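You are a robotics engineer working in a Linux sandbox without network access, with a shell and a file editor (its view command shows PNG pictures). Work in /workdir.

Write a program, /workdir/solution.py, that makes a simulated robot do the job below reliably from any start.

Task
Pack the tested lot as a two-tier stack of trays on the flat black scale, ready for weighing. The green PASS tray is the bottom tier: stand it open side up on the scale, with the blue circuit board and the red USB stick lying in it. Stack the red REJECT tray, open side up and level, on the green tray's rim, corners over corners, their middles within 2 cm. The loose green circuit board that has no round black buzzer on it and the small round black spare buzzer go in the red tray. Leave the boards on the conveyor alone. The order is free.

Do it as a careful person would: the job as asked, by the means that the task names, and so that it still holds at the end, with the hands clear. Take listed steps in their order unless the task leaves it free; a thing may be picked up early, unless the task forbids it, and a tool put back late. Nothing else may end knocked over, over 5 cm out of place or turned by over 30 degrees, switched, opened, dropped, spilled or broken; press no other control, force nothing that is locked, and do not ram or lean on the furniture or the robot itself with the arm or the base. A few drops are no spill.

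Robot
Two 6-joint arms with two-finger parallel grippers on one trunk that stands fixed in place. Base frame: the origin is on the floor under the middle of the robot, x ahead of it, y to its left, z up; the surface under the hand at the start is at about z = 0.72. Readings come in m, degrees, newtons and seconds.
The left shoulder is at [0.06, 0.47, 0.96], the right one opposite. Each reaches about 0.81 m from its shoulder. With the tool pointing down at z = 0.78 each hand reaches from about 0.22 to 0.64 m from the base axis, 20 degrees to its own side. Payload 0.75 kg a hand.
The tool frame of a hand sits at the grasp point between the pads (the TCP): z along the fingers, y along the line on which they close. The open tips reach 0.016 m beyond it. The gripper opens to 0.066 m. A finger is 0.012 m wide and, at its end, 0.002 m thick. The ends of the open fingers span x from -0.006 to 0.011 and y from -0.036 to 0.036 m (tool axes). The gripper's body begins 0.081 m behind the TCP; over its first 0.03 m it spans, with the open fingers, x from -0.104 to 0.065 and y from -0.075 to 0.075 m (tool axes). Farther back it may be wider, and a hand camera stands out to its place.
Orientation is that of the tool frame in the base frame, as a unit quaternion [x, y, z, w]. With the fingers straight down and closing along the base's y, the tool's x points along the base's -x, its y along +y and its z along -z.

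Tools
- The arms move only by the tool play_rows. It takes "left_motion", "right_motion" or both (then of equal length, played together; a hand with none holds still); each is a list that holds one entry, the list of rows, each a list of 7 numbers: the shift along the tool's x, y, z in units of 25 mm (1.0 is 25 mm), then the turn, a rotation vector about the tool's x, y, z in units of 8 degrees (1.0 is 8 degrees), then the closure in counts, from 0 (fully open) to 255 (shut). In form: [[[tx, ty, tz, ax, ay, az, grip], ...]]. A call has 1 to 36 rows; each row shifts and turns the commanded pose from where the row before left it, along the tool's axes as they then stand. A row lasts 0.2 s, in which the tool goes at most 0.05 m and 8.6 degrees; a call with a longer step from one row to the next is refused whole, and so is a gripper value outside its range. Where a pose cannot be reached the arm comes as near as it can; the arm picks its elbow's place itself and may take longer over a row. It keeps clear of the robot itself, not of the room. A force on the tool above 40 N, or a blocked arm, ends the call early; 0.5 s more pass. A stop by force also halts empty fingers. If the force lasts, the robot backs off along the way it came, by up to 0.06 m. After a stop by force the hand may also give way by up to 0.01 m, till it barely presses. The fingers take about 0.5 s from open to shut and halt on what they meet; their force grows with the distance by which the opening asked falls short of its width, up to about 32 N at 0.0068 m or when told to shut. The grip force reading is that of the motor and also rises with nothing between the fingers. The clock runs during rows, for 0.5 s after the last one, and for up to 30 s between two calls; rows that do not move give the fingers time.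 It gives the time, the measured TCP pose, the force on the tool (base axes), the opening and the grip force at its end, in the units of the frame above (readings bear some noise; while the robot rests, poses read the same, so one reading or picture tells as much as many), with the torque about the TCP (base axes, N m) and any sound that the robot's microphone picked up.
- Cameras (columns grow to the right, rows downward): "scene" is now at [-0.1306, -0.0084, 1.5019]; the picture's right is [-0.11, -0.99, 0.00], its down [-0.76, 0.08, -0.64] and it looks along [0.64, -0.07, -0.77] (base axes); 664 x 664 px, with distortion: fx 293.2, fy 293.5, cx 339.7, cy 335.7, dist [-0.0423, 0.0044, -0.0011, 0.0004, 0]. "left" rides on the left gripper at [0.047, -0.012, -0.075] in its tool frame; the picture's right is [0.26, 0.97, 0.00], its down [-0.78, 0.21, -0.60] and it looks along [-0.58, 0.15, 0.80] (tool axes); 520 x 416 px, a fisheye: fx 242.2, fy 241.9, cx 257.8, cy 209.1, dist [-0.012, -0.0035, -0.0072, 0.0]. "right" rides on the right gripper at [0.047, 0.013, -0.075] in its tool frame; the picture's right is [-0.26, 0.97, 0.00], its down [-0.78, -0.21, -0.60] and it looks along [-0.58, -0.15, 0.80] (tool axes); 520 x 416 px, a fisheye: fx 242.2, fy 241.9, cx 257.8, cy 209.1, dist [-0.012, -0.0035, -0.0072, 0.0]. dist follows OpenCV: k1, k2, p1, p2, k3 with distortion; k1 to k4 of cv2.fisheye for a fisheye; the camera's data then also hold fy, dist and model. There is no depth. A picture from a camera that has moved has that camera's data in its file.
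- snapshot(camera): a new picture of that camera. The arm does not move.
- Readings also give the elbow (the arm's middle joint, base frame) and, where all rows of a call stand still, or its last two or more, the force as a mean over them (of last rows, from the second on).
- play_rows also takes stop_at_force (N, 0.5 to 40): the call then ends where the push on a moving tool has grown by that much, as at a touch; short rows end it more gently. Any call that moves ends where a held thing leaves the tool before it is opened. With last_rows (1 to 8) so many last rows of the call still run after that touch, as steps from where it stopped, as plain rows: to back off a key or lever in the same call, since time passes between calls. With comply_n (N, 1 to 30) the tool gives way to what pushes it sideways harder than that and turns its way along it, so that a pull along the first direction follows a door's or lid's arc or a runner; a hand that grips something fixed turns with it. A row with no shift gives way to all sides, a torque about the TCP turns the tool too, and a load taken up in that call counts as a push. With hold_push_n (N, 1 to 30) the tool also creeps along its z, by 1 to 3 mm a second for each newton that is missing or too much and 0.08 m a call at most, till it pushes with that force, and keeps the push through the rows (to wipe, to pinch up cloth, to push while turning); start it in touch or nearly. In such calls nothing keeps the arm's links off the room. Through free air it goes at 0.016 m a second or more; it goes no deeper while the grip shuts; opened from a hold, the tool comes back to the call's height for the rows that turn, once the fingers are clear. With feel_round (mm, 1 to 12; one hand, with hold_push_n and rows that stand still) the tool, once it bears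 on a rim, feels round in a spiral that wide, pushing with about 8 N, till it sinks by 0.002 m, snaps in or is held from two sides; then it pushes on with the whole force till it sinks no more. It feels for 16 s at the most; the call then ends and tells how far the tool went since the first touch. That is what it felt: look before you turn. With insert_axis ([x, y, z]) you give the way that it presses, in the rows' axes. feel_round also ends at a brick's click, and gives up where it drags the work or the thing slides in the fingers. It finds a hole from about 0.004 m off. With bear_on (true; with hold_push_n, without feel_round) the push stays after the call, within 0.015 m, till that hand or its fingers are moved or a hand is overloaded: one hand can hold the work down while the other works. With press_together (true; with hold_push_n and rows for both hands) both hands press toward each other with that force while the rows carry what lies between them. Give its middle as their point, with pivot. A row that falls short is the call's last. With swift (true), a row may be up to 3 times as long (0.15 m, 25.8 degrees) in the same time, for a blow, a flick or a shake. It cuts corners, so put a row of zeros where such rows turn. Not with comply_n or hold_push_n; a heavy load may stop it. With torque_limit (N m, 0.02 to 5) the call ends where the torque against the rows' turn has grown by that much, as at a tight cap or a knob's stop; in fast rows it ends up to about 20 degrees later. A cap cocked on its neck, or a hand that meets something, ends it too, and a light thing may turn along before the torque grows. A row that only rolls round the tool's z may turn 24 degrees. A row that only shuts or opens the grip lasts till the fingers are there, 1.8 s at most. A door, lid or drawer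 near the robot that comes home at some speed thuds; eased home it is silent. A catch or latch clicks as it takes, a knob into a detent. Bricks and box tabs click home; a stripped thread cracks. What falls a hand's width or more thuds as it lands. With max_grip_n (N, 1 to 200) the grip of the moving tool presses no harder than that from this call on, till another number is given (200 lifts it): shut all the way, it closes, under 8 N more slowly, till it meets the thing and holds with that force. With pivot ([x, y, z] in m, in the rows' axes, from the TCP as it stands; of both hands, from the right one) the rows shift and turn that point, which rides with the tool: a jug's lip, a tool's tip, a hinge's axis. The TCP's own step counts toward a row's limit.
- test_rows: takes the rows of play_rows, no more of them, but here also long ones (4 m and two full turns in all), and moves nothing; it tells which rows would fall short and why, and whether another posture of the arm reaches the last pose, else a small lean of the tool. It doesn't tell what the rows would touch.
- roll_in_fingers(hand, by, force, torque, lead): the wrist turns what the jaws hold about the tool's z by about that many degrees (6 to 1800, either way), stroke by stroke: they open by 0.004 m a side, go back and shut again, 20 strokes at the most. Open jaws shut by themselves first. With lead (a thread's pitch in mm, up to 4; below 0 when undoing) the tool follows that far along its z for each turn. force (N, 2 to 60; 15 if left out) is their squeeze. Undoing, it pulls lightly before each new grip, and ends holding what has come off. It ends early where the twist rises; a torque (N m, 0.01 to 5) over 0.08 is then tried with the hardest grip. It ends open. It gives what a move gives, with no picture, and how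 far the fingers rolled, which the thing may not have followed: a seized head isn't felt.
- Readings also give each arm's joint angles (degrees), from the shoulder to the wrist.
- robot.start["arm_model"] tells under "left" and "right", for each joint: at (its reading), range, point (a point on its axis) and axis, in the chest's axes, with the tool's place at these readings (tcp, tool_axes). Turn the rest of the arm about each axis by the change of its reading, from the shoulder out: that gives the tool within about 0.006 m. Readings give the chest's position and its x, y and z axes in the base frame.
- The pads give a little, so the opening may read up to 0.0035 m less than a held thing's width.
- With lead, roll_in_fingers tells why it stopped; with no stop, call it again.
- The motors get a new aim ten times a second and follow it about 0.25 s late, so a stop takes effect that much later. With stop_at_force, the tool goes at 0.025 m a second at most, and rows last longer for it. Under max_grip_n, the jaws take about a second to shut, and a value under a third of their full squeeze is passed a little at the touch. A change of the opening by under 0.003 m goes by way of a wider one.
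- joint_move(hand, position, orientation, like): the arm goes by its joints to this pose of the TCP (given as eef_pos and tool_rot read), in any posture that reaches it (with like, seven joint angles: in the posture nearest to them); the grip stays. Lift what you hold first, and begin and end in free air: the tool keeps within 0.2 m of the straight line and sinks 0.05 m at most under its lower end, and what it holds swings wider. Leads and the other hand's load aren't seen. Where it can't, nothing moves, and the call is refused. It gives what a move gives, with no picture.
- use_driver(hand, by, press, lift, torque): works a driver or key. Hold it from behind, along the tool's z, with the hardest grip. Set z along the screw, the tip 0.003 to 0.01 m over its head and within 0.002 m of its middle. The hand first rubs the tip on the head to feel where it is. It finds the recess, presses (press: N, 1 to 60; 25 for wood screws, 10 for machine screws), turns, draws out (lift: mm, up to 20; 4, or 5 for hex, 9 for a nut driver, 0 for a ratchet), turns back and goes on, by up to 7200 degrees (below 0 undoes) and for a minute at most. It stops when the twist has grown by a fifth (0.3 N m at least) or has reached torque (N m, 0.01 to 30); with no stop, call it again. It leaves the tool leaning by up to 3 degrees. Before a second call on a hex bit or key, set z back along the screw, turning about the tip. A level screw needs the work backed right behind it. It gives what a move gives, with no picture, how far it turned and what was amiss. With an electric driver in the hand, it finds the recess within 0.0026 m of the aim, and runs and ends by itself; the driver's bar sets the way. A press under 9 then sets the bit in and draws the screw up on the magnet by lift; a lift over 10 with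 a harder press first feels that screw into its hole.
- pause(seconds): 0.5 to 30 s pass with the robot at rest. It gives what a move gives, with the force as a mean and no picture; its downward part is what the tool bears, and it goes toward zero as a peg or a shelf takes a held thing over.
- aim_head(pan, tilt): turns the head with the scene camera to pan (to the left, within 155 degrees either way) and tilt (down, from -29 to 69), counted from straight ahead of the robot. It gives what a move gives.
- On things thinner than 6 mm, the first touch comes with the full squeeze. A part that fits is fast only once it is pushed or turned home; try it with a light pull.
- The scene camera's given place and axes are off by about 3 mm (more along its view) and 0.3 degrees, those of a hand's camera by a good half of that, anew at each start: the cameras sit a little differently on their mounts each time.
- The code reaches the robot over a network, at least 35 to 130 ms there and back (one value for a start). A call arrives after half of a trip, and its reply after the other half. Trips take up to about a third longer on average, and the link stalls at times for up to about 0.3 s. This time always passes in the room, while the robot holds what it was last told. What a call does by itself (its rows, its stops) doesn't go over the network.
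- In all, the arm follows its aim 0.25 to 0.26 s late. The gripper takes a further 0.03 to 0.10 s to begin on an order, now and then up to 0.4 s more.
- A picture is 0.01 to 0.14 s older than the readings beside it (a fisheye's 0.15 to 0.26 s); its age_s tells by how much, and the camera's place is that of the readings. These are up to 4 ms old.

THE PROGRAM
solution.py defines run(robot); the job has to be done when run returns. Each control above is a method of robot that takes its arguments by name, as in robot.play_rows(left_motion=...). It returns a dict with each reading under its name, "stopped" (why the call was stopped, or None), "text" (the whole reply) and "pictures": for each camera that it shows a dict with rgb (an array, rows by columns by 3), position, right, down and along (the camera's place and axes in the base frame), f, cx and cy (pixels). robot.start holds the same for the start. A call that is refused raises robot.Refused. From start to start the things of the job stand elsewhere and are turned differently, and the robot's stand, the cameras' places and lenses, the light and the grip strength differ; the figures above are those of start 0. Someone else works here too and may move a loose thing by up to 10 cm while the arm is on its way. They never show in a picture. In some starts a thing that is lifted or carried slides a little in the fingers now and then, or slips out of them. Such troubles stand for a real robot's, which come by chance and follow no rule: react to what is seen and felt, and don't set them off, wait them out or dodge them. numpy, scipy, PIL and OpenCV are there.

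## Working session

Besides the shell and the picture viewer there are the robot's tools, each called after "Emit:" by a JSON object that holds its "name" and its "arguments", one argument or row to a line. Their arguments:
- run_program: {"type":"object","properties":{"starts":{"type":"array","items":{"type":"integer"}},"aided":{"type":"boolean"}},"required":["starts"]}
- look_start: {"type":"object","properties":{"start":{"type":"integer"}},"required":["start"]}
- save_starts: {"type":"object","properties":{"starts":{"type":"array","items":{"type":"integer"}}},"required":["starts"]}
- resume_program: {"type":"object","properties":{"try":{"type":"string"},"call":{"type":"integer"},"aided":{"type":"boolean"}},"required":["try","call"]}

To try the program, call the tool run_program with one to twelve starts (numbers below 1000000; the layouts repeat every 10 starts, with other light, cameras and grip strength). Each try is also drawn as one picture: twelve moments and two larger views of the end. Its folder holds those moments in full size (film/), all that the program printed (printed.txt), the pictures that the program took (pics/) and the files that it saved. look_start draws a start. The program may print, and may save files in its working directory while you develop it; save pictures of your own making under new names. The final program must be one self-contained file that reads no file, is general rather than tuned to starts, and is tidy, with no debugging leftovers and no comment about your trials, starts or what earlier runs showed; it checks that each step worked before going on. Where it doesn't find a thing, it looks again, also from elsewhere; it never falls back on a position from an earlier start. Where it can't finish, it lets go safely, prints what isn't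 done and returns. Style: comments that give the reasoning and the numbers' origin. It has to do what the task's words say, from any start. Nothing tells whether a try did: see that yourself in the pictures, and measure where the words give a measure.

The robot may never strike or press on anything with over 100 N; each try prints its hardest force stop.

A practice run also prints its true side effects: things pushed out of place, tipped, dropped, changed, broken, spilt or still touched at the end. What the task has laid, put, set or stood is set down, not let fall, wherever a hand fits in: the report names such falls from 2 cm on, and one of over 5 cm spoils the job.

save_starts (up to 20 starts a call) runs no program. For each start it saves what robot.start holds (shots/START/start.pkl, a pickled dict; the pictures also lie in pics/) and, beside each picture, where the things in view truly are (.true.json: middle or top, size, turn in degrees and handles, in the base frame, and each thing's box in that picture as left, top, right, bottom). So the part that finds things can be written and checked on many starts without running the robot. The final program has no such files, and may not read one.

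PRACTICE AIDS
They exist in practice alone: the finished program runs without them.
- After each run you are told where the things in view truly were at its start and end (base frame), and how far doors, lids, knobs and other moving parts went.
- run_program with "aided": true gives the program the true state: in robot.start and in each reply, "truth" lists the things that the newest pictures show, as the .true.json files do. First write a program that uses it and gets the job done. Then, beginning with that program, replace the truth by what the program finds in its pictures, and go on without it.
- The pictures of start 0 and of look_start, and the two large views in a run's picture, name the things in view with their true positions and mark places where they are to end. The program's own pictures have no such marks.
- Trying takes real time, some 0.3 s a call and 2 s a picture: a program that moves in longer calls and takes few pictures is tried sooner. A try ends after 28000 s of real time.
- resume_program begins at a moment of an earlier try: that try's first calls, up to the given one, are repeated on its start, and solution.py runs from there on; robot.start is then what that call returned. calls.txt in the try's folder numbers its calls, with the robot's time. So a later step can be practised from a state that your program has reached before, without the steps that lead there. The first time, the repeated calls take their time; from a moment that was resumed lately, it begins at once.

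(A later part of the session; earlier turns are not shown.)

```bash
cd /workdir && cat src/p4_arm.py src/p6_plan.py
```

```text
# ---------------------------------------------------------------- arms

JOINTS = [0, 1, 3, 4, 5, 6]  # of the seven readings, the third belongs to no joint


class Chain:
    """An arm's kinematics, from robot.start["arm_model"]. Its joints are, in this order: waist,
    shoulder, elbow, forearm roll, wrist bend and wrist roll."""

    def __init__(self, model, chest):
        self.zero = np.array(model["at"])[JOINTS] * DEG
        # 5 degrees inside the ranges, and away from the straight elbow and the straight wrist,
        # near which the robot cannot follow its rows.
        self.low, self.high = np.array(model["range"])[JOINTS].T * DEG + [[5 * DEG], [-5 * DEG]]
        self.high[2], self.low[4] = 161 * DEG, 10 * DEG
        self.points = apply(chest, np.array(model["point"])[JOINTS])
        axes = np.array(model["axis"])[JOINTS] @ chest[:3, :3].T
        self.axes = axes / np.linalg.norm(axes, axis=1, keepdims=True)
        self.tool = chest @ pose(model["tcp"], orthonormal(np.transpose(model["tool_axes"])))
        self.shoulder = self.points[1]
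        self.wrist = apply(inv(self.tool), self.points[4])

    def forward(self, q):
        """Tool pose, Jacobian and a point on each joint's axis."""
        R, p, axes, points = np.eye(3), np.zeros(3), np.empty((6, 3)), np.empty((6, 3))
        for i, angle in enumerate(q - self.zero):
            axes[i], points[i] = R @ self.axes[i], R @ self.points[i] + p
            R = R @ turn(*self.axes[i] * angle)
            p = points[i] - R @ self.points[i]
        T = pose(p, R) @ self.tool
        return T, np.vstack([np.cross(axes, T[:3, 3] - points).T, axes.T]), points

    def solve(self, goal, q):
        """Newton's method from q, in steps short enough to keep its posture. Also tells whether it got there."""
        for _ in range(30):
            T, J, _ = self.forward(q)
            e = minus(goal, T)
            if np.abs(e).max() < 2e-5:
                return q, True
            step = np.linalg.solve(J.T @ J + 1e-6 * np.eye(6), J.T @ e)
            q = q + step * min(1, 0.4 / np.abs(step).max())
        return q, False

    def arm_vector(self, T):
        """From the shoulder to the wrist, with the tool at T."""
        return apply(T, self.wrist) - self.shoulder

    def angles(self, T, near=None):
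        """Joint angles for a pose (elbow up, wrist bent down), or None where it is out of reach."""
        v = self.arm_vector(T)
        if np.linalg.norm(v) > 0.603:  # upper arm and forearm make 0.606 m
            return None
        q = near
        if near is None:
            q = np.r_[np.arctan2(v[1], v[0]) * self.axes[0, 2], np.array([20, 95, 0, 65, 0]) * DEG]
            seed, J, _ = self.forward(q)
            q[5] = minus(T, seed)[3:] @ J[3:, 5]
        q, solved = self.solve(T, q)
        if near is None:
            q[5] = wrap(q[5])
        return q if solved and (q > self.low).all() and (q < self.high).all() else None

    def follow(self, path, q):
        """Joint angles along a path, going on from q; None if a part of it is out of reach."""
        angles = []
        for T in path:
            q = self.angles(T, q)
            if q is None:
                return None
            angles.append(q)
        return angles

    def strain(self, T, q):
        """How near a pose lies to the ends of the arm's reach; 1 is worth avoiding. The length
        weighs most: beyond 0.59 m the joints' friction alone can read as the 40 N that end a call."""
        over = [(np.linalg.norm(self.arm_vector(T)) - 0.570) / 0.008, (q[2] - 145 * DEG) / (6 * DEG),
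                (30 * DEG - q[4]) / (8 * DEG), (abs(q[5]) - 140 * DEG) / (10 * DEG)]
        return np.sum(np.maximum(over, 0) ** 2)


def eased(length):
    """Fractions of a way that is length steps long. They start and end gently, and as the middle
    ones are 1.3 times the mean, there are that many more of them."""
    n = int(np.ceil(1.3 * length + 1e-9))
    s = np.arange(1, n + 1) / n
    return s - 0.3 * np.sin(2 * np.pi * s) / (2 * np.pi)


def line(A, B, step, long_way=False):
    """Poses from A to B. The turn about the vertical is kept apart from the rest, so that what
    is held level stays level. A turn counts as the way that a point 0.22 m off, like the wrist, goes."""
    D = B[:3, :3] @ A[:3, :3].T
    yaw = np.arctan2(D[1, 0] - D[0, 1], D[0, 0] + D[1, 1])
    rest = Rotation.from_matrix(turn(z=-yaw) @ D).as_rotvec()
    if long_way:
        yaw -= np.copysign(2 * np.pi, yaw)
    shift = B[:3, 3] - A[:3, 3]
    length = max(np.linalg.norm(shift), np.hypot(yaw, np.linalg.norm(rest)) * 0.22) / step
    return [pose(A[:3, 3] + shift * k, turn(z=yaw * k) @ turn(*rest * k) @ A[:3, :3]) for k in eased(length)]


def hand_balls(gap):
    """Balls (x, y, z, radius in the tool frame) that fill the fingers, the body (given), the
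    camera (given) and, last, the two that fill the wrist."""
    half = gap / 2 / MM
    finger = [(x, half + r, z, r) for z, r, xs in [(14, 2, (-4, 6)), (5, 3, (-5, 7)), (-5, 4.5, (-6, 8)),
                                                   (-16, 6.5, (-7, 8)), (-30, 10, (-8, 9)), (-50, 15, (-12, 12))]
              for x in xs]
    body = [(x, y, -96, 15) for x in (-89, -55, -20, 15, 50) for y in (-60, -20, 20, 60)]
    rest = [(47, 0, -80, 22), (0, 0, -150, 45), (0, 0, -200, 45)]
    return np.array(finger + [(x, -y, z, r) for x, y, z, r in finger] + body + rest) * MM


class Arm:
    """One arm with its gripper and camera. It has three poses: the one last commanded, the one
    read from the motors, which lags behind that, and the hand's true one. Goals are true poses."""

    def __init__(self, robot, side):
        start = robot.start
        self.robot, self.side = robot, side
        chest = pose(start["chest position"], np.transpose(start["chest axes"]))
        self.chain = Chain(start["arm_model"][side], chest)
        self.note(start)
        self.mount = inv(self.read) @ View(start["pictures"][side]).place
        self.lens, self.gain = start["pictures"][side], white_balance(start["pictures"][side])
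        self.command, self.grip = None, 0
        # The way each joint last went, and what its lag is beyond the model, for either way.
        self.way, self.trim = np.ones(6), np.zeros((2, 6))
        # The true pose against the one that is read.
        self.shift, self.twist = np.zeros(3), np.eye(3)

    def note(self, reply):
        """Take over the readings. The angles are solved for the pose, which is read more finely."""
        side = self.side
        self.read = pose(reply[side + "_eef_pos"], Rotation.from_quat(reply[side + "_tool_rot"]).as_matrix())
        self.joints = [float(angle) for angle in reply[side + "_joint angles"]]
        self.q = self.chain.solve(self.read, np.array(self.joints)[JOINTS] * DEG)[0]
        self.gap = reply[side + "_finger_gap"]

    @property
    def hand(self):
        """Where the hand truly is, as far as its camera has told."""
        return pose(self.read[:3, 3] + self.shift, self.twist @ self.read[:3, :3])

    def as_read(self, T):
        """What the motors read when the hand is truly at T."""
        return pose(T[:3, 3] - self.shift, self.twist.T @ T[:3, :3])

    def correct(self, seen, known):
        """Take the hand to be where it must be for a thing seen at one pose to stand at the other."""
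        hand = known @ inv(seen) @ self.hand
        self.shift, self.twist = hand[:3, 3] - self.read[:3, 3], hand[:3, :3] @ self.read[:3, :3].T

    def angles(self, T):
        return self.chain.angles(self.as_read(T))

    def within_reach(self, T):
        """T, drawn in towards the shoulder till the arm is no longer than 0.585 m (see Chain.strain)."""
        v = self.chain.arm_vector(self.as_read(T))
        share = np.sqrt(max(0.585 ** 2 - v[2] ** 2, 0)) / np.linalg.norm(v[:2])
        return pose(v * (1, 1, 0) * min(share - 1, 0)) @ T

    def balls(self, T, q, gap):
        """The hand and, last, four balls for the forearm, in the base frame."""
        local = hand_balls(gap)
        elbow, wrist = self.chain.forward(q)[2][[2, 4]]
        forearm = [np.r_[wrist + (elbow - wrist) * k, 35 * MM] for k in (0.2, 0.4, 0.6, 0.8)]
        return np.vstack([np.column_stack([apply(T, local[:, :3]), local[:, 3]]), forearm])

    def view(self):
        """A new picture. The camera's place in it is a fresher reading than the last move's."""
        picture = self.robot.snapshot(camera=self.side)["pictures"][self.side]
        view = View(picture, self.gain)
        self.read = view.place @ inv(self.mount)
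        self.q = self.chain.solve(self.read, self.q)[0]
        view.place = self.hand @ self.mount
        view.blockers = [(self.hand, solid) for solid in finger_solids(self.gap, 3 * MM)]
        return view

    def lag(self, q, way):
        """How far the joints come to rest from their command: the arm's weight draws them down
        and friction holds them back. At the shoulder both grow with the reach (degrees, measured)."""
        reach = np.linalg.norm(self.chain.arm_vector(self.chain.forward(q)[0])[:2])
        weight = np.array([0, 4.0 * reach - 0.46, 0.28, 0, 0.1, 0])
        friction = np.array([0.15, 1.85 * reach + 0.35, 0.28, 0.2, 0.1, 0.15])
        return (weight - way * friction) * DEG + ((1 + way) * self.trim[0] + (1 - way) * self.trim[1]) / 2

    def resync(self):
        """Rows go on from the commanded pose, which is not known at first or after a stop.
        joint_move sets it outright; 20 mm up is more than the arm sags, so the hand does not sink."""
        goal = raised(self.read, 20 * MM)
        try:
            self.note(self.robot.joint_move(hand=self.side, position=goal[:3, 3].tolist(), like=self.joints,
                                            orientation=Rotation.from_matrix(goal[:3, :3]).as_quat().tolist()))
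        except self.robot.Refused:
            goal = self.chain.forward(self.q - self.lag(self.q, self.way))[0]
        self.command = goal

    def play(self, commands, still=0):
        """Command these poses, then stand for some rows. A row counts in 25 mm and 8 degrees, and
        may be 50 mm and 8.6 degrees long; a call takes 36 of them (given)."""
        if self.command is None:
            self.resync()
        rows = []
        for T in commands:
            local = inv(self.command) @ T
            rv = Rotation.from_matrix(local[:3, :3]).as_rotvec()
            n = int(np.ceil(max(np.linalg.norm(local[:3, 3]) / 0.048, np.linalg.norm(rv) / (8.3 * DEG), 1e-6)))
            for i in range(n):
                rows.append([*turn(*rv * -i / n) @ local[:3, 3] / n / 0.025, *rv / n / (8 * DEG), self.grip])
            self.command = T
        rows += [[0] * 6 + [self.grip]] * still
        for i in range(0, len(rows), 36):
            try:
                reply = self.robot.play_rows(**{self.side + "_motion": [np.array(rows[i:i + 36], float).tolist()]})
            except self.robot.Refused as refusal:
                self.command = None
                raise Trouble("a move was refused: %s" % refusal)
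            self.note(reply)
            if reply["stopped"]:
                self.command = None
                raise Trouble("a move was %s" % reply["stopped"])

    def run(self, angles, free=True):
        """Go through these joint angles, each commanded ahead by its lag, and come to rest."""
        commands, before = [], self.q
        for q in angles:
            self.way = np.where(np.abs(q - before) > 0.02 * DEG, np.sign(q - before), self.way)
            if not free:
                # Near a touch the shoulder counts as going down: a change of its way moves the command by 2 cm.
                self.way[1] = 1
            commands.append(self.chain.forward(q - self.lag(q, self.way))[0])
            before = q
        self.play(commands, still=2)
        if free:
            # In free air what is left over is lag, and trims the next command; that of the other
            # way a little too, as a load adds to both. More than any lag means that the arm is caught.
            if np.abs(self.q - angles[-1]).max() > 4 * DEG:
                self.command = None
                raise Trouble("the %s arm did not get where it was sent" % self.side)
            self.trim += np.outer([1, 1], self.q - angles[-1]) * np.where([self.way > 0, self.way < 0], 1, 0.3)
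            self.trim = np.clip(self.trim, -1.2 * DEG, 1.2 * DEG)

    def trace(self, path, free=True):
        angles = self.chain.follow([self.as_read(T) for T in path], self.q)
        if angles is None:
            raise Trouble("the %s arm cannot reach far enough" % self.side)
        self.run(angles, free)

    def move(self, goal, step=20 * MM, free=True):
        """Go straight to goal. A step takes 0.2 s (given), so 20 mm is 0.1 m a second."""
        self.trace(line(self.hand, goal, step), free)

    def swing(self, goal):
        """Go to goal by the joints, which cannot leave the arm's reach on the way. The steps are
        two thirds of what a row allows, since the way bends."""
        q = self.angles(goal)
        if q is None:
            raise Trouble("the %s arm cannot reach far enough" % self.side)
        length = max(np.linalg.norm(goal[:3, 3] - self.hand[:3, 3]) / (33 * MM), np.abs(q - self.q).max() / (6 * DEG))
        self.run([self.q + (q - self.q) * k for k in eased(length)])

    def touch_down(self, goal, start, step=2.5 * MM, wobbly=False):
        """Lower the hand to start over goal, and on in steps till it is held up. Tells how far
        over goal that was.

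        The force reading is mostly friction, so the touch is told by the height: two steps bring
        the hand down by less than one. At about 1 N a millimetre the soft arm then presses with a
        few newtons, and a command in the middle of the shoulder's friction takes those off.
        Something wobbly would give way instead of holding the hand up, so there it stops at goal."""
        self.move(raised(goal, start), 12 * MM)
        height, over = min(start, self.hand[2, 3] - goal[2, 3]), []
        while height > -20 * MM:
            height -= step
            self.move(raised(goal, height), free=False)
            over.append(self.hand[2, 3] - goal[2, 3])
            if (len(over) > 2 and over[-3] - over[-1] < 0.8 * step) or (wobbly and over[-1] < 1 * MM):
                self.play([self.chain.forward(self.q - self.lag(self.q, np.array([0, -0.15, 0, 0, 0, 0])))[0]], still=1)
                return over[-1]
        raise Trouble("the %s hand met nothing where it should" % self.side)

    def set_gap(self, gap):
        """Open or shut the fingers; 0 is the full grip."""
        self.grip = int(np.clip(255 * (1 - gap / FULL_GAP), 0, 255))
        self.play([], still=2)


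# ---------------------------------------------------------------- planning
# Costs are squares of a shortfall over its scale, so that about 1 means "worth avoiding".

LOOK_HEIGHT = 90 * MM  # from this far over its grip a part shows whole between the open fingers


class Room:
    """The fixtures and some things as boxes to keep clear of; solid counts a tray's inside too."""

    def __init__(self, things, solid=False):
        boxes = [(np.eye(4), low, high) for low, high in np.array(FIXTURES)]
        for thing in things:
            boxes += [(inv(thing.pose), *b) for b in (Thing.blocks(thing) if solid else thing.blocks())]
        self.back, self.low, self.high = (np.array(column) for column in zip(*boxes))

    def clearance(self, balls):
        """The least gap between the balls and the boxes; below 0 where they overlap."""
        local = np.einsum("bij,pj->pbi", self.back[:, :3, :3], balls[:, :3]) + self.back[:, :3, 3]
        out = np.maximum(self.low - local, local - self.high)
        distance = np.linalg.norm(np.maximum(out, 0), axis=-1) + np.minimum(out.max(-1), 0)
        return (distance.min(1) - balls[:, 3]).min()


class Plan:
    """Which arm takes a thing, by which grip (the hand in the thing's frame), and to which spot."""

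    def __init__(self, arm, thing, grip, opening, home, spot):
        self.arm, self.thing, self.grip, self.opening, self.home, self.spot = arm, thing, grip, opening, home, spot

    @property
    def target(self):
        return self.home.pose @ self.spot

    @property
    def held(self):
        """Where the thing is while the hand holds it."""
        return self.arm.hand @ inv(self.grip)


def awkwardness(arm, T, gap, room, lift):
    """The cost of having the hand at T and at lift over it, and the joint angles at T.
    These are None where it cannot be done."""
    q, over = arm.angles(T), raised(T, lift)
    high = None if q is None else arm.chain.angles(arm.as_read(over), q)
    if high is None:
        return np.inf, None
    balls = arm.balls(T, q, gap)
    fingers, body = balls[balls[:, 3] <= 10 * MM], balls[balls[:, 3] > 10 * MM]
    clear = min(room.clearance(balls), room.clearance(arm.balls(over, high, FULL_GAP)),
                (body[:, 2] - body[:, 3]).min() - TABLE - 10 * MM)
    # The balls stand out from the body by about 10 mm, and from the fingers by 2 mm.
    if clear < -10 * MM or room.clearance(fingers) < -2 * MM:
        return np.inf, None
    strain = max(arm.chain.strain(arm.as_read(T), q), arm.chain.strain(arm.as_read(over), high))
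    return strain + (max(15 * MM - clear, 0) / (5 * MM)) ** 2, q


def make_plan(bench, arms, thing, failed=()):
    """The arm, the grip and the spot that keep farthest from limits and obstacles at both ends;
    None if there are none. Upright grips come first, and grips unlike those that have failed."""
    home, room, picks, plans = bench.homes[thing], bench.room(thing), [], []
    for arm, grip, opening in itertools.product(arms, thing.grips(), thing.openings):
        cost, q = awkwardness(arm, thing.pose @ grip, opening, room, LOOK_HEIGHT)
        if q is not None:
            lean, roll = np.arccos(-grip[2, 2]), abs(grip[2, 1])
            cost += (lean / (14 * DEG)) ** 2 + roll / (3 * DEG) + (thing.openings[0] - opening) / (2 * MM)
            cost += 3 * sum(old is not None and old.arm is arm and old.thing is thing and
                            np.linalg.norm(minus(old.grip, grip)[3:]) < 40 * DEG for old in failed)
            picks.append((cost, arm, grip, opening, q))

    for cost, arm, grip, opening, q in sorted(picks, key=lambda pick: pick[0]):
        if len(plans) > 5 and cost > sorted(p[0] for p in plans)[5]:
            break  # the far end only adds to a cost, so no later grip gets among the best six
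        for spot in bench.spots(thing):
            final = home.pose @ spot @ grip
            # There the fingers are a little open, and come from over a tray's rim.
            extra, end = awkwardness(arm, final, thing.thickness[1] + 4 * MM, room, 70 * MM)
            if thing is bench.red:
                # Held by the wall on its own side, 78 mm out, it leaves the other hand room to watch.
                extra += (78 * MM - (final - home.pose)[1, 3] * np.sign(arm.chain.shoulder[1])) / (15 * MM)
            if end is not None:
                winding = 0.4 * abs(end[5] - q[5]) + 0.1 * abs(q[5])
                plans.append((cost + extra + winding, Plan(arm, thing, grip, opening, home, spot), q))

    ranked = sorted(plans, key=lambda p: p[0])
    return next((plan for _, plan, q in ranked if way(bench, plan, thing.pose, plan.target, q)), None)


def way(bench, plan, start, end, q):
    """Hand poses that carry a thing from start to over end; None if the arm cannot follow them.
    It goes as low as 20 mm over what lies between allows, so that a slip is only a short fall."""
    arm, thing, grip = plan.arm, plan.thing, plan.grip
    room = Room(bench.others(thing), solid=True)
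    under = np.column_stack([thing.rim[0], np.zeros(len(thing.rim[0]))])
    shape = np.vstack([under, [np.r_[apply(grip, b[:3]), b[3]] for b in hand_balls(thing.thickness[1])[:-2]]])
    for long_way in (False, True):  # the wrist's range may only allow the turn the other way round
        path = [levelled(start, TABLE)] + line(levelled(start, TABLE), levelled(end, TABLE), 22 * MM, long_way)
        lifts = np.full(len(path), 38 * MM)  # the least is what clears the scale; 0.12 m clears the stack
        for i, T in enumerate(path):
            while lifts[i] < 0.12 and room.clearance(
                    np.column_stack([apply(raised(T, lifts[i]), shape[:, :3]), shape[:, 3]])) < 20 * MM:
                lifts[i] += 4 * MM
        lifts[0] = max(lifts[0], start[2, 3] - TABLE)
        # The arm trails by a row (given), so a height is kept a step before and after, and then ramps off.
        steps = np.arange(len(path))
        lifts = (lifts - 18 * MM * np.maximum(np.abs(steps - steps[:, None]) - 1, 0)).max(1)
        path = [raised(T, lift) @ grip for T, lift in zip(path, lifts)]
        path = line(start @ grip, path[0], 12 * MM) + path[1:]
        if arm.chain.follow([arm.as_read(T) for T in path], q) is not None:
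            return path
    return None


def vantage(bench, arm, eyes, aim, targets, like=None, beside=None):
    """A hand pose with the camera at one of eyes, best the first, that shows most of the targets.
    The hand stays turned much as in the pose like, and clear of the balls beside."""
    room, best = Room(bench.others(), solid=True), (np.inf, None)
    # The fingers fill the lower part of the picture, so the camera nods to put aim above its middle.
    for eye, spin, nod in itertools.product(eyes, np.arange(0, 360, 20) * DEG, np.array([10, 20, 30]) * DEG):
        along = (aim - eye) / np.linalg.norm(aim - eye)
        right = np.cross(along, (np.cos(spin), np.sin(spin), 0))
        right /= np.linalg.norm(right)
        camera = pose(eye, np.column_stack([right, np.cross(along, right), along]) @ turn(x=-nod))
        T = camera @ inv(arm.mount)
        q = arm.angles(T)
        if q is None:
            continue
        view, balls = View(arm.lens, place=camera), arm.balls(T, q, FULL_GAP)
        view.blockers = [(T, solid) for solid in finger_solids(FULL_GAP, 5 * MM)]
        # The hand may not be corrected yet, which takes 30 mm off its room.
        clear = min(room.clearance(balls) - 30 * MM, np.inf if beside is None else between(balls, beside))
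        cost = (30 * (1 - view.shows(targets).mean()) + np.linalg.norm(eye - eyes[0]) / (10 * MM)
                + arm.chain.strain(arm.as_read(T), q) + 0.3 * abs(q[5]) + (max(40 * MM - clear, 0) / (10 * MM)) ** 2)
        if like is not None:
            cost += np.linalg.norm(minus(T, like)[3:]) / (30 * DEG)
        if clear > 0 and cost < best[0]:
            best = cost, T
    if best[1] is None:
        raise Trouble("the %s hand cannot get a view" % arm.side)
    return best[1]
```

```bash
cd /workdir && cat src/p2_things.py src/p3_vision.py
```

```text
# ---------------------------------------------------------------- things

TABLE = 0.72        # the bench's top (given)
WALL = 3 * MM       # a tray's walls and floor
FULL_GAP = 66 * MM  # the open gripper (given)
# With the fingers straight down an arm ends short of the scale. Each step of lean gains 24 mm,
# as the wrist lies 0.2 m behind the fingers.
LEANS = np.array([0, 7, -7, 14, -14, 21, -21, 28, -28, 35, -35, 42]) * DEG


def down(yaw=0.0, lean=0.0, roll=0.0):
    """Tool axes with the fingers down. The tool's x (the camera's side) points to yaw; a positive
    lean tips the hand over to that side, a positive roll to the right of it."""
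    return turn(z=yaw) @ turn(x=roll) @ turn(y=lean) @ np.diag([1.0, -1.0, -1.0])


def pinch(point, yaw, lean, roll=0.0):
    """The hand's pose when the lowest corner of its finger tips is level with point. The tips lie
    16 mm beyond the TCP (given); their corners lie 7 mm either side of x = 1 mm."""
    tips = pose(np.add(point, (0, 0, 7 * MM * abs(np.sin(lean)))), down(yaw, lean, roll))
    return tips @ pose((-1 * MM, 0, -16 * MM))


class Thing:
    """A thing of the job. Its frame: middle of the underside, x along its length, z up.

    A shape is its length, width and height in mm, and the two heights at which its near and far
    edges show. Its seat is its pose on its holder (the scale or a tray), or in the base frame if
    it has none; so what is packed goes along with its tray. A thing is astray from when it has
    left the fingers unplanned till it has been set down properly.

    What can be carried also has grips (hand poses in its frame), openings (gaps to come down with,
    the preferred one first) and a thickness (the gaps that can be read while it is held).
    """

    corner = 2 * MM  # the rounded part of a corner, left out of the outline
    pitch = 2 * MM   # between the points of the outline
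    cell = 1.5 * MM  # grid of the search, a small part of the thing's width
    ring = 4 * MM    # width of the ring round it, in which its colour should not show
    band = np.inf    # how far in from the outline its colour should show
    slack = 3 * MM   # how far an edge may lie from where the search put it; less than to the next edge
    fussy = 0.5      # how much an uneven ring counts against a place
    bare = 0.4       # the share of the ring that has to be in view for a full score
    faint = 0.15     # the least score that counts as seen; a clear view scores 0.5 to 1
    least = 0.45     # the least share of the visible outline that has to lie on edges
    parts = ()       # raised parts of another colour

    def __init__(self, name, colour, *shapes):
        self.name, self.colour, self.shapes = name, colour, shapes
        self.holder, self.seat, self.astray = None, None, False
        self.take_shape(shapes[0])

    def take_shape(self, shape):
        self.shape = shape
        self.size, self.outline_z = np.array(shape[:3]) * MM, np.array(shape[3:]) * MM
        self.corners = box(self.size * [-.5, -.5, 0], self.size * [.5, .5, 1])
        self.rim = self.edge()

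    @property
    def pose(self):
        """Where it is in the base frame; None if that is not known."""
        if self.holder is None:
            return self.seat
        return None if self.holder.pose is None else self.holder.pose @ self.seat

    @property
    def aslant(self):
        """Whether it may lean on others; the small things are too short to bridge anything."""
        return self.astray and self.size[0] > 60 * MM

    def put(self, T, holder=None):
        self.holder, self.seat = holder, T if holder is None else inv(holder.pose) @ T

    def lose(self, T=None):
        """Note that it lies somewhere near its last pose, or near T, perhaps on a slant."""
        self.put(self.pose if T is None else T)
        self.astray = True

    def turned_like(self, T, like):
        """An outline does not tell the ends apart: T or T turned end for end, whichever is nearer to like."""
        return T if like is None or T[:3, 0] @ like[:3, 0] >= 0 else T @ flat(0, 0, 0, np.pi)

    def trust(self, share):
        """What a patch of its colour is worth when this share of the outline lies on edges."""
        return share ** 1.5

    def blocks(self):
        """Boxes (low and high corner) that a hand must keep out of."""
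        return [(self.corners[0], self.corners[-1])]

    def covers(self, point, margin=0.0):
        return (np.abs(apply(inv(self.pose), point)[:2]) < self.size[:2] / 2 + margin).all()

    def edge(self):
        """Points round its underside, with their outward normals."""
        half = self.size[:2] / 2
        points, normals = [], []
        for axis, sign in itertools.product((0, 1), (-1, 1)):
            n, t = np.eye(3)[axis] * sign, np.eye(3)[1 - axis]
            span = half[1 - axis] - self.corner
            for s in np.linspace(-span, span, int(2 * span / self.pitch) + 2):
                points.append(n * half[axis] + t * s)
                normals.append(n)
        return np.array(points), np.array(normals)

    def outline(self, eye):
        """Points on the silhouette seen from eye: the foot of the sides that face it, the top of the others."""
        points, normals = self.rim[0].copy(), self.rim[1]
        points[:, 2] = np.where(((eye - points) * normals).sum(1) > 0, *self.outline_z)
        return points, normals

    def stencil(self, yaw, eye, cell, ring):
        """Masks of the silhouette and of a ring round it, as seen on the plane at half its height.
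        The blurred strip along the outline belongs to neither."""
        n = int((np.linalg.norm(self.size) * 0.7 + 2 * ring) / cell)

        def drawn(points):
            rays = points @ turn(z=yaw).T - eye
            on_plane = eye[:2] + rays[:, :2] * (self.outline_z.mean() - eye[2]) / rays[:, 2:]
            hull = cv2.convexHull(np.int32(np.round((on_plane[:, ::-1] / cell + n) * 16)))
            return cv2.fillConvexPoly(np.zeros((2 * n + 1, 2 * n + 1), np.uint8), hull, 1, shift=4)

        inside = drawn(np.vstack([self.rim[0] + (0, 0, z) for z in self.outline_z]))
        distance = cv2.distanceTransform(1 - inside, cv2.DIST_L2, 5) * cell
        around = (distance > ring / 2) & (distance < ring * 1.5)
        depth = (cv2.distanceTransform(inside, cv2.DIST_L2, 5) - 0.5) * cell
        inside &= (depth > ring / 6) & (depth < self.band)
        for part in self.parts:
            inside &= 1 - drawn(part.corners)
        return np.float32(inside), np.float32(around)


class Scale(Thing):
    """Only its border counts, since a tray may cover the rest. Shadows and fixtures are dark
    too, so its outline weighs more than its colour."""

    corner, pitch = 22 * MM, 6 * MM
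    cell, ring = 4 * MM, 8 * MM
    slack, band = 12 * MM, 17 * MM
    faint = 0.08

    def trust(self, share):
        return share ** 3


class Tray(Thing):
    """Too wide for the gripper, so it is pinched by a wall."""

    corner, pitch = 7 * MM, 5 * MM
    cell, ring = 3 * MM, 8 * MM
    slack, band = 15 * MM, 20 * MM
    # The opening leaves 15 mm either side of the wall. The pads give, so a wall reads about 2 mm.
    openings, thickness = (34 * MM,), (0.5 * MM, 6 * MM)

    def blocks(self):
        low, high = self.corners[0], self.corners[-1]
        return [wall for axis in np.eye(3, dtype=bool)[:2] for wall in
                ((low, np.where(axis, low + WALL, high)), (np.where(axis, high - WALL, low), high))]

    def grips(self):
        """At the middle of a wall, where the weight does not twist it in the pads, with 22 mm of
        wall between them and the tips 10 mm over the floor."""
        for side in range(4):
            out = side * np.pi / 2
            middle = turn(z=out)[:, 0] * (self.size[side % 2] - WALL) / 2 + (0, 0, 13 * MM)
            for camera, lean in itertools.product((-1, 1), LEANS):
                yield pinch(middle, out + camera * np.pi / 2, lean)


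class Board(Thing):
    """Its top is 5 mm high and carries two connector rows, 6 mm wide, 25 mm either side of its
    middle. Its whole width leaves the open fingers only 2 mm a side, so it is pinched by a row,
    unless it lies on its face."""

    corner, pitch = 2 * MM, 3 * MM
    cell, ring = 2 * MM, 4 * MM
    slack, faint = 4 * MM, 0.08
    parts = [Solid(box((-38 * MM, s * 22 * MM, 5 * MM), (38 * MM, s * 28 * MM, 12 * MM))) for s in (-1, 1)]
    overturned = False

    @property
    def openings(self):
        return (FULL_GAP,) if self.overturned else (24 * MM,)

    @property
    def thickness(self):
        return (50 * MM, 63 * MM) if self.overturned else (2.5 * MM, 10 * MM)

    def grips(self):
        """Within 10 mm of a row's middle, as other parts stand near its ends; a hand that leans for
        reach takes its own side of that. The 3 degrees of roll let the inner finger land on the
        board first, so that the outer one closes over the board's edge and not against it."""
        for row, yaw, lean in itertools.product((-1, 1), (0, np.pi), LEANS):
            along = np.cos(yaw) * np.clip(lean / (15 * DEG), -1, 1) * 10 * MM
            if self.overturned:
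                yield pinch((0, row * 1 * MM, 0), yaw, lean)
            else:
                yield pinch((along, row * 25 * MM, 5 * MM), yaw, lean, row * np.cos(yaw) * 3 * DEG)

    def note_side(self, view):
        """On the underside the board's own colour shows where the black connectors would."""
        rows = apply(self.pose, np.array([(x, y, 11) for x in np.linspace(-34, 34, 30) for y in (-25, 25)]) * MM)
        seen = view.shows(rows)
        tint = view.sample(view.map(self.colour), view.project(rows)[None])[0]
        self.overturned = seen.sum() > 10 and np.median(tint[seen]) > 15


class Stick(Thing):
    """Its frame is that of its red body, which is gripped across its width."""

    openings, thickness = (36 * MM, 28 * MM), (6 * MM, 21 * MM)

    def blocks(self):
        """The bare plug stands out by up to 14 mm, at either end for all the outline tells."""
        return [(self.corners[0] - (14 * MM, 0, 0), self.corners[-1] + (14 * MM, 0, 0))]

    def grips(self):
        """A rolled hand gets in beside a wall; it is raised by what its lower finger sinks."""
        for yaw, lean, roll in itertools.product((0, np.pi), LEANS, (0, 12 * DEG, -12 * DEG)):
            yield pinch((0, 0, 14 * MM * abs(roll)), yaw, lean, roll)


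class Buzzer(Thing):
    """A dark dot of a few pixels, like any screw or hole; what sets it apart is the bare bench all round."""

    cell, ring = 1 * MM, 4 * MM
    fussy, bare, faint, least = 2.0, 0.8, 0.12, 0.52
    openings, thickness = (30 * MM, 22 * MM), (7 * MM, 15 * MM)

    def grips(self):
        for yaw, lean in itertools.product(np.arange(0, 360, 30) * DEG, LEANS):
            yield pinch((0, 0, 0), yaw, lean)

    def trust(self, share):
        return 0.5 + 0.5 * share

    def turned_like(self, T, like):
        return T if like is None else pose(T[:3, 3], like[:3, :3])

    def edge(self):
        angles = np.arange(0, 360, 15) * DEG
        normals = np.column_stack([np.cos(angles), np.sin(angles), 0 * angles])
        return normals * self.size[0] / 2, normals


# ---------------------------------------------------------------- pictures

# Tints (see View.map) from which on a colour may be, and surely is, what the pixel shows. The
# upper one is about half of what the palest thing of that colour has; grey has 0, give or take
# its grain. Dark is counted from the surroundings, since the light is uneven.
SURELY = {"red": (12, 40), "green": (6, 22), "blue": (8, 30), "dark": (-15, 65)}
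COARSE_TURNS = np.arange(0, 180, 15) * DEG
FINE_TURNS = np.array([0, -5, 5, -10, 10, -15, 15]) * DEG
# How far a fit may stray from its guess in x, y, z and about these axes. The scene camera is right
# to 0.3 degrees (given), so there a thing stays level at its height; a hand's camera is off by
# 2 to 6 degrees (given), and a dropped thing may lean any way.
SCENE_SIGMA = np.array([10 * MM, 10 * MM, 0.1 * MM, 0.1 * DEG, 0.1 * DEG, 5 * DEG])
HAND_SIGMA = np.array([10 * MM, 10 * MM, 6 * MM, 3 * DEG, 3 * DEG, 5 * DEG])
LOOSE_SIGMA = np.array([10 * MM, 10 * MM, 12 * MM, 10 * DEG, 10 * DEG, 8 * DEG])


def finger_solids(gap, margin):
    """The fingers in the tool frame, each a wedge on a block; corners in mm, as their camera shows them."""
    wedge = [(-7, 0, 18), (8, 0, 18), (-7, 3, 18), (8, 3, 18), (21, 5, -39), (21, 23, -39),
             (-28, 7, -58), (-28, 28, -58)]
    block = box((-22, 6, -85), (27, 30, -40))
    return [Solid((np.array(part) * MM + (0, gap / 2, 0)) * (1, side, 1), margin)
            for part in (wedge, block) for side in (-1, 1)]


def white_balance(picture):
    """Gains that make the grey of the bench read 160, so that tints mean the same in every camera and light."""
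    pixels = picture["rgb"].reshape(-1, 3).astype(float)
    level = pixels.mean(1)
    grey = (level > 70) & (level < 235) & (np.ptp(pixels, axis=1) < 0.2 * level)
    return 160 / np.median(pixels[grey], axis=0) if grey.sum() > 1000 else np.ones(3)


class View:
    """One picture with its lens, its place and what stands in its way (pairs of a pose and a Solid)."""

    def __init__(self, picture, gain=None, place=None):
        self.lens = picture
        axes = np.column_stack([picture[k] for k in ("right", "down", "along")])
        self.place = pose(picture["position"], orthonormal(axes)) if place is None else place
        self.blockers = []
        self.rgb = picture["rgb"].astype(np.float32)
        if gain is not None:
            self.rgb *= np.float32(gain)
        self.maps = {}

    def within(self, T):
        """The same view, with places counted in the frame T."""
        view, back = copy.copy(self), inv(T)
        view.place, view.blockers = back @ self.place, [(back @ place, solid) for place, solid in self.blockers]
        return view

    def project(self, points):
        """Pixels of points, by OpenCV's two lens models. Their polynomials fold back far outside
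        the picture, so the angle from the axis is capped just beyond the picture's corners."""
        x, y, z = np.moveaxis(apply(inv(self.place), points), -1, 0)
        lens, k = self.lens, self.lens["dist"]
        r = np.hypot(x, y) + 1e-12
        angle = np.arctan2(r, z)
        if lens["model"] == "fisheye":
            a2 = np.minimum(angle, 1.3) ** 2
            s = angle * (1 + a2 * (k[0] + a2 * (k[1] + a2 * (k[2] + a2 * k[3])))) / r
            u, v = x * s, y * s
        else:
            s = np.tan(np.minimum(angle, 1.1)) / r
            a, b = x * s, y * s
            r2 = a * a + b * b
            s = 1 + r2 * (k[0] + r2 * (k[1] + r2 * k[4]))
            u = a * s + 2 * k[2] * a * b + k[3] * (r2 + 2 * a * a)
            v = b * s + k[2] * (r2 + 2 * b * b) + 2 * k[3] * a * b
        return np.stack([lens["f"] * u + lens["cx"], lens["fy"] * v + lens["cy"]], -1)

    def shows(self, points):
        """Which points lie in the picture, outside a fisheye's dark corners, and are not hidden."""
        uv = self.project(points)
        h, w = self.rgb.shape[:2]
        ok = (uv > 3).all(-1) & (uv < (w - 4, h - 4)).all(-1)
        if self.lens["model"] == "fisheye":
            ok &= np.linalg.norm(uv - (self.lens["cx"], self.lens["cy"]), axis=-1) < 0.48 * w
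        for place, solid in self.blockers:
            back = inv(place)
            ok[ok] = ~solid.hides(apply(back, self.place[:3, 3]), apply(back, points[ok]))
        return ok

    def map(self, colour):
        """The tint of each pixel: by how much a colour outweighs the others. Dark is taken as a
        logarithm, so that it steps alike in light and in shade, and any colour counts against it."""
        if colour not in self.maps:
            r, g, b = np.moveaxis(self.rgb, -1, 0)
            if colour == "red":
                tint = r - np.maximum(g, b)
            elif colour == "green":
                tint = np.minimum(g - r, 1.3 * (g - b))
            elif colour == "blue":
                tint = b - (r + g) / 2
            else:
                tint = -50 * np.log(self.rgb.max(-1) + 0.7 * np.ptp(self.rgb, axis=-1) + 10)
            self.maps[colour] = tint
        return self.maps[colour]

    def likeness(self, colour, points, seen):
        """How surely, from 0 to 1, a grid of points shows a colour."""
        (low, high), uv = SURELY[colour], self.project(points)
        tint, weight = self.sample(self.map(colour), uv), 1
        if colour == "dark" and seen.any():
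            # The lighter third of what is in view is the ground; the red tray's shaded floor is not black.
            tint -= np.percentile(tint[seen], 35)
            weight = np.clip((60 - self.sample(self.map("red"), uv)) / 35, 0, 1)
        return np.clip((tint - low) / (high - low), 0, 1) * weight

    @staticmethod
    def sample(image, uv):
        uv = uv.astype(np.float32)
        return cv2.remap(image, uv[..., 0], uv[..., 1], cv2.INTER_LINEAR, borderMode=cv2.BORDER_REPLICATE)


def search(view, thing, middle, span, base, cell, yaws):
    """The three likeliest places (score, pose) of a thing that stands level at the height base.

    The picture is laid flat on the thing's plane, where its size is known, and matched with its
    stencil: a place scores by the colour inside, less the colour in the ring and its unevenness."""
    z, eye = base + thing.outline_z.mean(), view.place[:3, 3]
    yaws = yaws[:1] if isinstance(thing, Buzzer) else yaws
    # The ring has to lie beyond the blur, which is about two pixels.
    ring = max(thing.ring, 2.2 * np.linalg.norm(np.r_[middle, z] - eye) / view.lens["f"])
    stencils = [thing.stencil(yaw, eye - np.r_[middle, base], cell, ring) for yaw in yaws]
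    n = len(stencils[0][0]) // 2
    xs, ys = (m + cell * np.arange(-k - n, k + n + 1) for m, k in zip(middle, np.ceil(span / cell)))
    grid = np.stack(np.meshgrid(xs, ys, [z], indexing="ij"), -1)[:, :, 0]
    valid = np.float32(view.shows(grid))
    image = view.likeness(thing.colour, grid, valid > 0) * valid
    shape = [fft.next_fast_len(k, True) for k in valid.shape]
    spectra = fft.rfft2(np.stack([valid, image, image ** 2]), shape)

    def means(mask, layers):
        product = spectra[:layers] * fft.rfft2(mask / mask.sum(), shape).conj()
        return fft.irfft2(product, shape)[:, :len(xs) - 2 * n, :len(ys) - 2 * n]

    scores = []
    for inside, outside in stencils:
        (shown, colour), (free, around, square) = means(inside, 2), means(outside, 3)
        around, square = around / np.maximum(free, 0.05), square / np.maximum(free, 0.05)
        spread = np.sqrt(np.maximum(square - around ** 2, 0))
        # Up to 40 % of the inside may be hidden, as by the fingers, at no loss.
        contrast = colour / np.maximum(shown, 0.6) - around - thing.fussy * spread
        scores.append(contrast * np.minimum(free / thing.bare, 1))
    best, centres, places = np.max(scores, axis=0), grid[n:-n, n:-n, :2], []
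    for _ in range(3):
        at = np.unravel_index(best.argmax(), best.shape)
        places.append((best[at], flat(*centres[at], base, yaws[np.argmax([s[at] for s in scores])])))
        best[np.linalg.norm(centres - centres[at], axis=-1) < thing.size[0]] = -1
    return places


def search_near(view, thing, T, span, yaws=FINE_TURNS):
    """The likeliest place (score, pose) within span of T, in the plane of T."""
    score, step = search(view.within(T), thing, np.zeros(2), np.full(2, span), 0, thing.cell, yaws)[0]
    return score, T @ step


def find_edges(view, thing, T, reach):
    """Search across the visible outline, up to reach pixels, for where the thing's colour ends.
    Gives the outline's points, the ways across it, the pixels found and their weights."""
    eye = apply(inv(T), view.place[:3, 3])
    points, normals = thing.outline(eye)
    seen = view.shows(apply(T, points))
    for part in thing.parts:
        seen &= ~part.hides(eye, points)
    points, normals = points[seen], normals[seen]
    if len(points) < 4:
        return None
    tangents = np.cross((0, 0, 1), normals)
    uv, ahead, out = (view.project(apply(T, points + d * MM)) for d in (0, tangents, normals))
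    along = (ahead - uv) / np.linalg.norm(ahead - uv, axis=1, keepdims=True)
    across = along[:, ::-1] * (1, -1)
    across *= np.sign(((out - uv) * across).sum(1, keepdims=True))

    # Profiles in half pixels, averaged over four pixels along the edge against the grain.
    steps = np.arange(-reach - 3, reach + 3.1, 0.5)
    lines = uv[:, None] + across[:, None] * steps[:, None]
    profile = np.mean([view.sample(view.map(thing.colour), lines + along[:, None] * s)
                       for s in (-1.5, -0.5, 0.5, 1.5)], axis=0)
    # The slope of a Gaussian one pixel wide, scaled to tell the height of a step.
    taps = np.arange(-6, 7)
    kernel = -taps * np.exp(-taps ** 2 / 8.0)
    fall = cv2.filter2D(profile, -1, np.float32(kernel / kernel[:6].sum())[None])[:, 5:-5]
    steps = steps[5:-5]

    # The steepest fall wins, a near one before a far one; a parabola places it between the samples.
    peak = (fall[:, 1:-1] >= fall[:, :-2]) & (fall[:, 1:-1] >= fall[:, 2:])
    best = 1 + np.argmax(peak * fall[:, 1:-1] * (1 - 0.5 * (steps[1:-1] / reach) ** 2), axis=1)
    rows = np.arange(len(points))
    a, b, c = fall[rows, best - 1], fall[rows, best], fall[rows, best + 1]
    offset = steps[best] + 0.25 * np.clip((a - c) / np.minimum(a - 2 * b + c, -1e-6), -1, 1)
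    # A fall of 4 is no more than grain; from 12 on it counts in full.
    weight = np.clip((b - 4) / 8, 0, 1) * peak[rows, best - 1]
    return points, across, uv + across * offset[:, None], weight


class Fit:
    """A pose with its standard deviations, and how many of the outline's visible points lie on edges."""

    def __init__(self, T=None, good=(), spread=None):
        self.pose, self.spread, self.score = T, spread, 0.0
        self.shown, self.count = len(good), int(np.sum(good))
        self.share = self.count / max(self.shown, 1)


def fit_outline(view, thing, guess, sigma):
    """The pose near guess at which the thing's outline lies on the edges of its colour.

    Gauss-Newton with robust weights. The search for edges narrows from the thing's slack to 2.5
    pixels, the width of a blurred edge; a point within half of that lies on its edge."""
    T, prior = guess, np.diag(1 / np.square(sigma))
    pixels = thing.slack * view.lens["f"] / np.linalg.norm(guess[:3, 3] - view.place[:3, 3])
    for reach in np.geomspace(max(pixels, 2.5), 2.5, 5):
        edges = find_edges(view, thing, T, reach)
        if edges is None:
            return Fit()
        points, across, found, weight = edges

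        def misfit(U):
            return ((view.project(apply(U, points)) - found) * across).sum(1)

        for scale in np.geomspace(reach / 2, max(reach / 6, 0.5), 4):
            r = misfit(T)
            J = np.column_stack([(misfit(plus(T, d)) - r) / 1e-5 for d in np.eye(6) * 1e-5])
            w = weight / (1 + (r / scale) ** 2) ** 2 / (2 * scale) ** 2
            H = J.T @ (J * w[:, None]) + prior
            T = plus(T, -np.linalg.solve(H, J.T @ (w * r) + prior @ minus(T, guess)))
    return Fit(T, (np.abs(misfit(T)) < 1.2) & (weight > 0.3), np.sqrt(np.diag(np.linalg.inv(H))))


def propped(view, thing, T):
    """Poses that look much like the level pose T, of a thing that leans with one side on another.
    The tilts are those of a tray or board that rests on the scale's edge or on a rim."""
    sight = view.place[:3, 3] - T[:3, 3]
    for tilt, axis in itertools.product(np.array([12, -12, 28, -28]) * DEG, np.eye(3)[:2]):
        U = T @ pose(R=turn(*axis * tilt))
        yield pose(sight / sight[2] * (T[2, 3] - apply(U, thing.corners)[:, 2].min())) @ U


def find(view, thing, middle, span, base, sigma):
    """Fits of the thing within span of middle, the likeliest first.

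    Its last pose and the peaks of a coarse search are each refined; a peak also crosswise, since a
    partly hidden thing matches either way. A fit at the last pose counts half as much again."""
    known = [] if thing.pose is None else [thing.pose if thing.aslant else levelled(thing.pose, base)]
    peaks = search(view, thing, np.array(middle), np.array(span), base, 2 * thing.cell, COARSE_TURNS)
    guesses = known + [T @ flat(0, 0, 0, yaw) for score, T in peaks if score > 0.03 for yaw in (0, np.pi / 2)]
    if thing.aslant:
        sigma, guesses = LOOSE_SIGMA, guesses[:3] + [U for T in guesses[1:3] for U in propped(view, thing, T)]
    fits = []
    for guess in guesses:
        score, near = search_near(view, thing, guess, 10 * thing.cell)
        fit = max((fit_outline(view, thing, T, sigma) for T in (near, guess)), key=lambda fit: fit.count * fit.share)
        if thing.aslant and fit.share > thing.least:
            score = search_near(view, thing, fit.pose, 0, [0])[0]
        fit.score = score * thing.trust(fit.share)
        if fit.score > thing.faint and fit.share > thing.least:
            fits.append(fit)
    return sorted(fits, key=lambda fit: -fit.score * (1 + 0.5 * any(apart(fit.pose, K) < 25 * MM for K in known)))
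```

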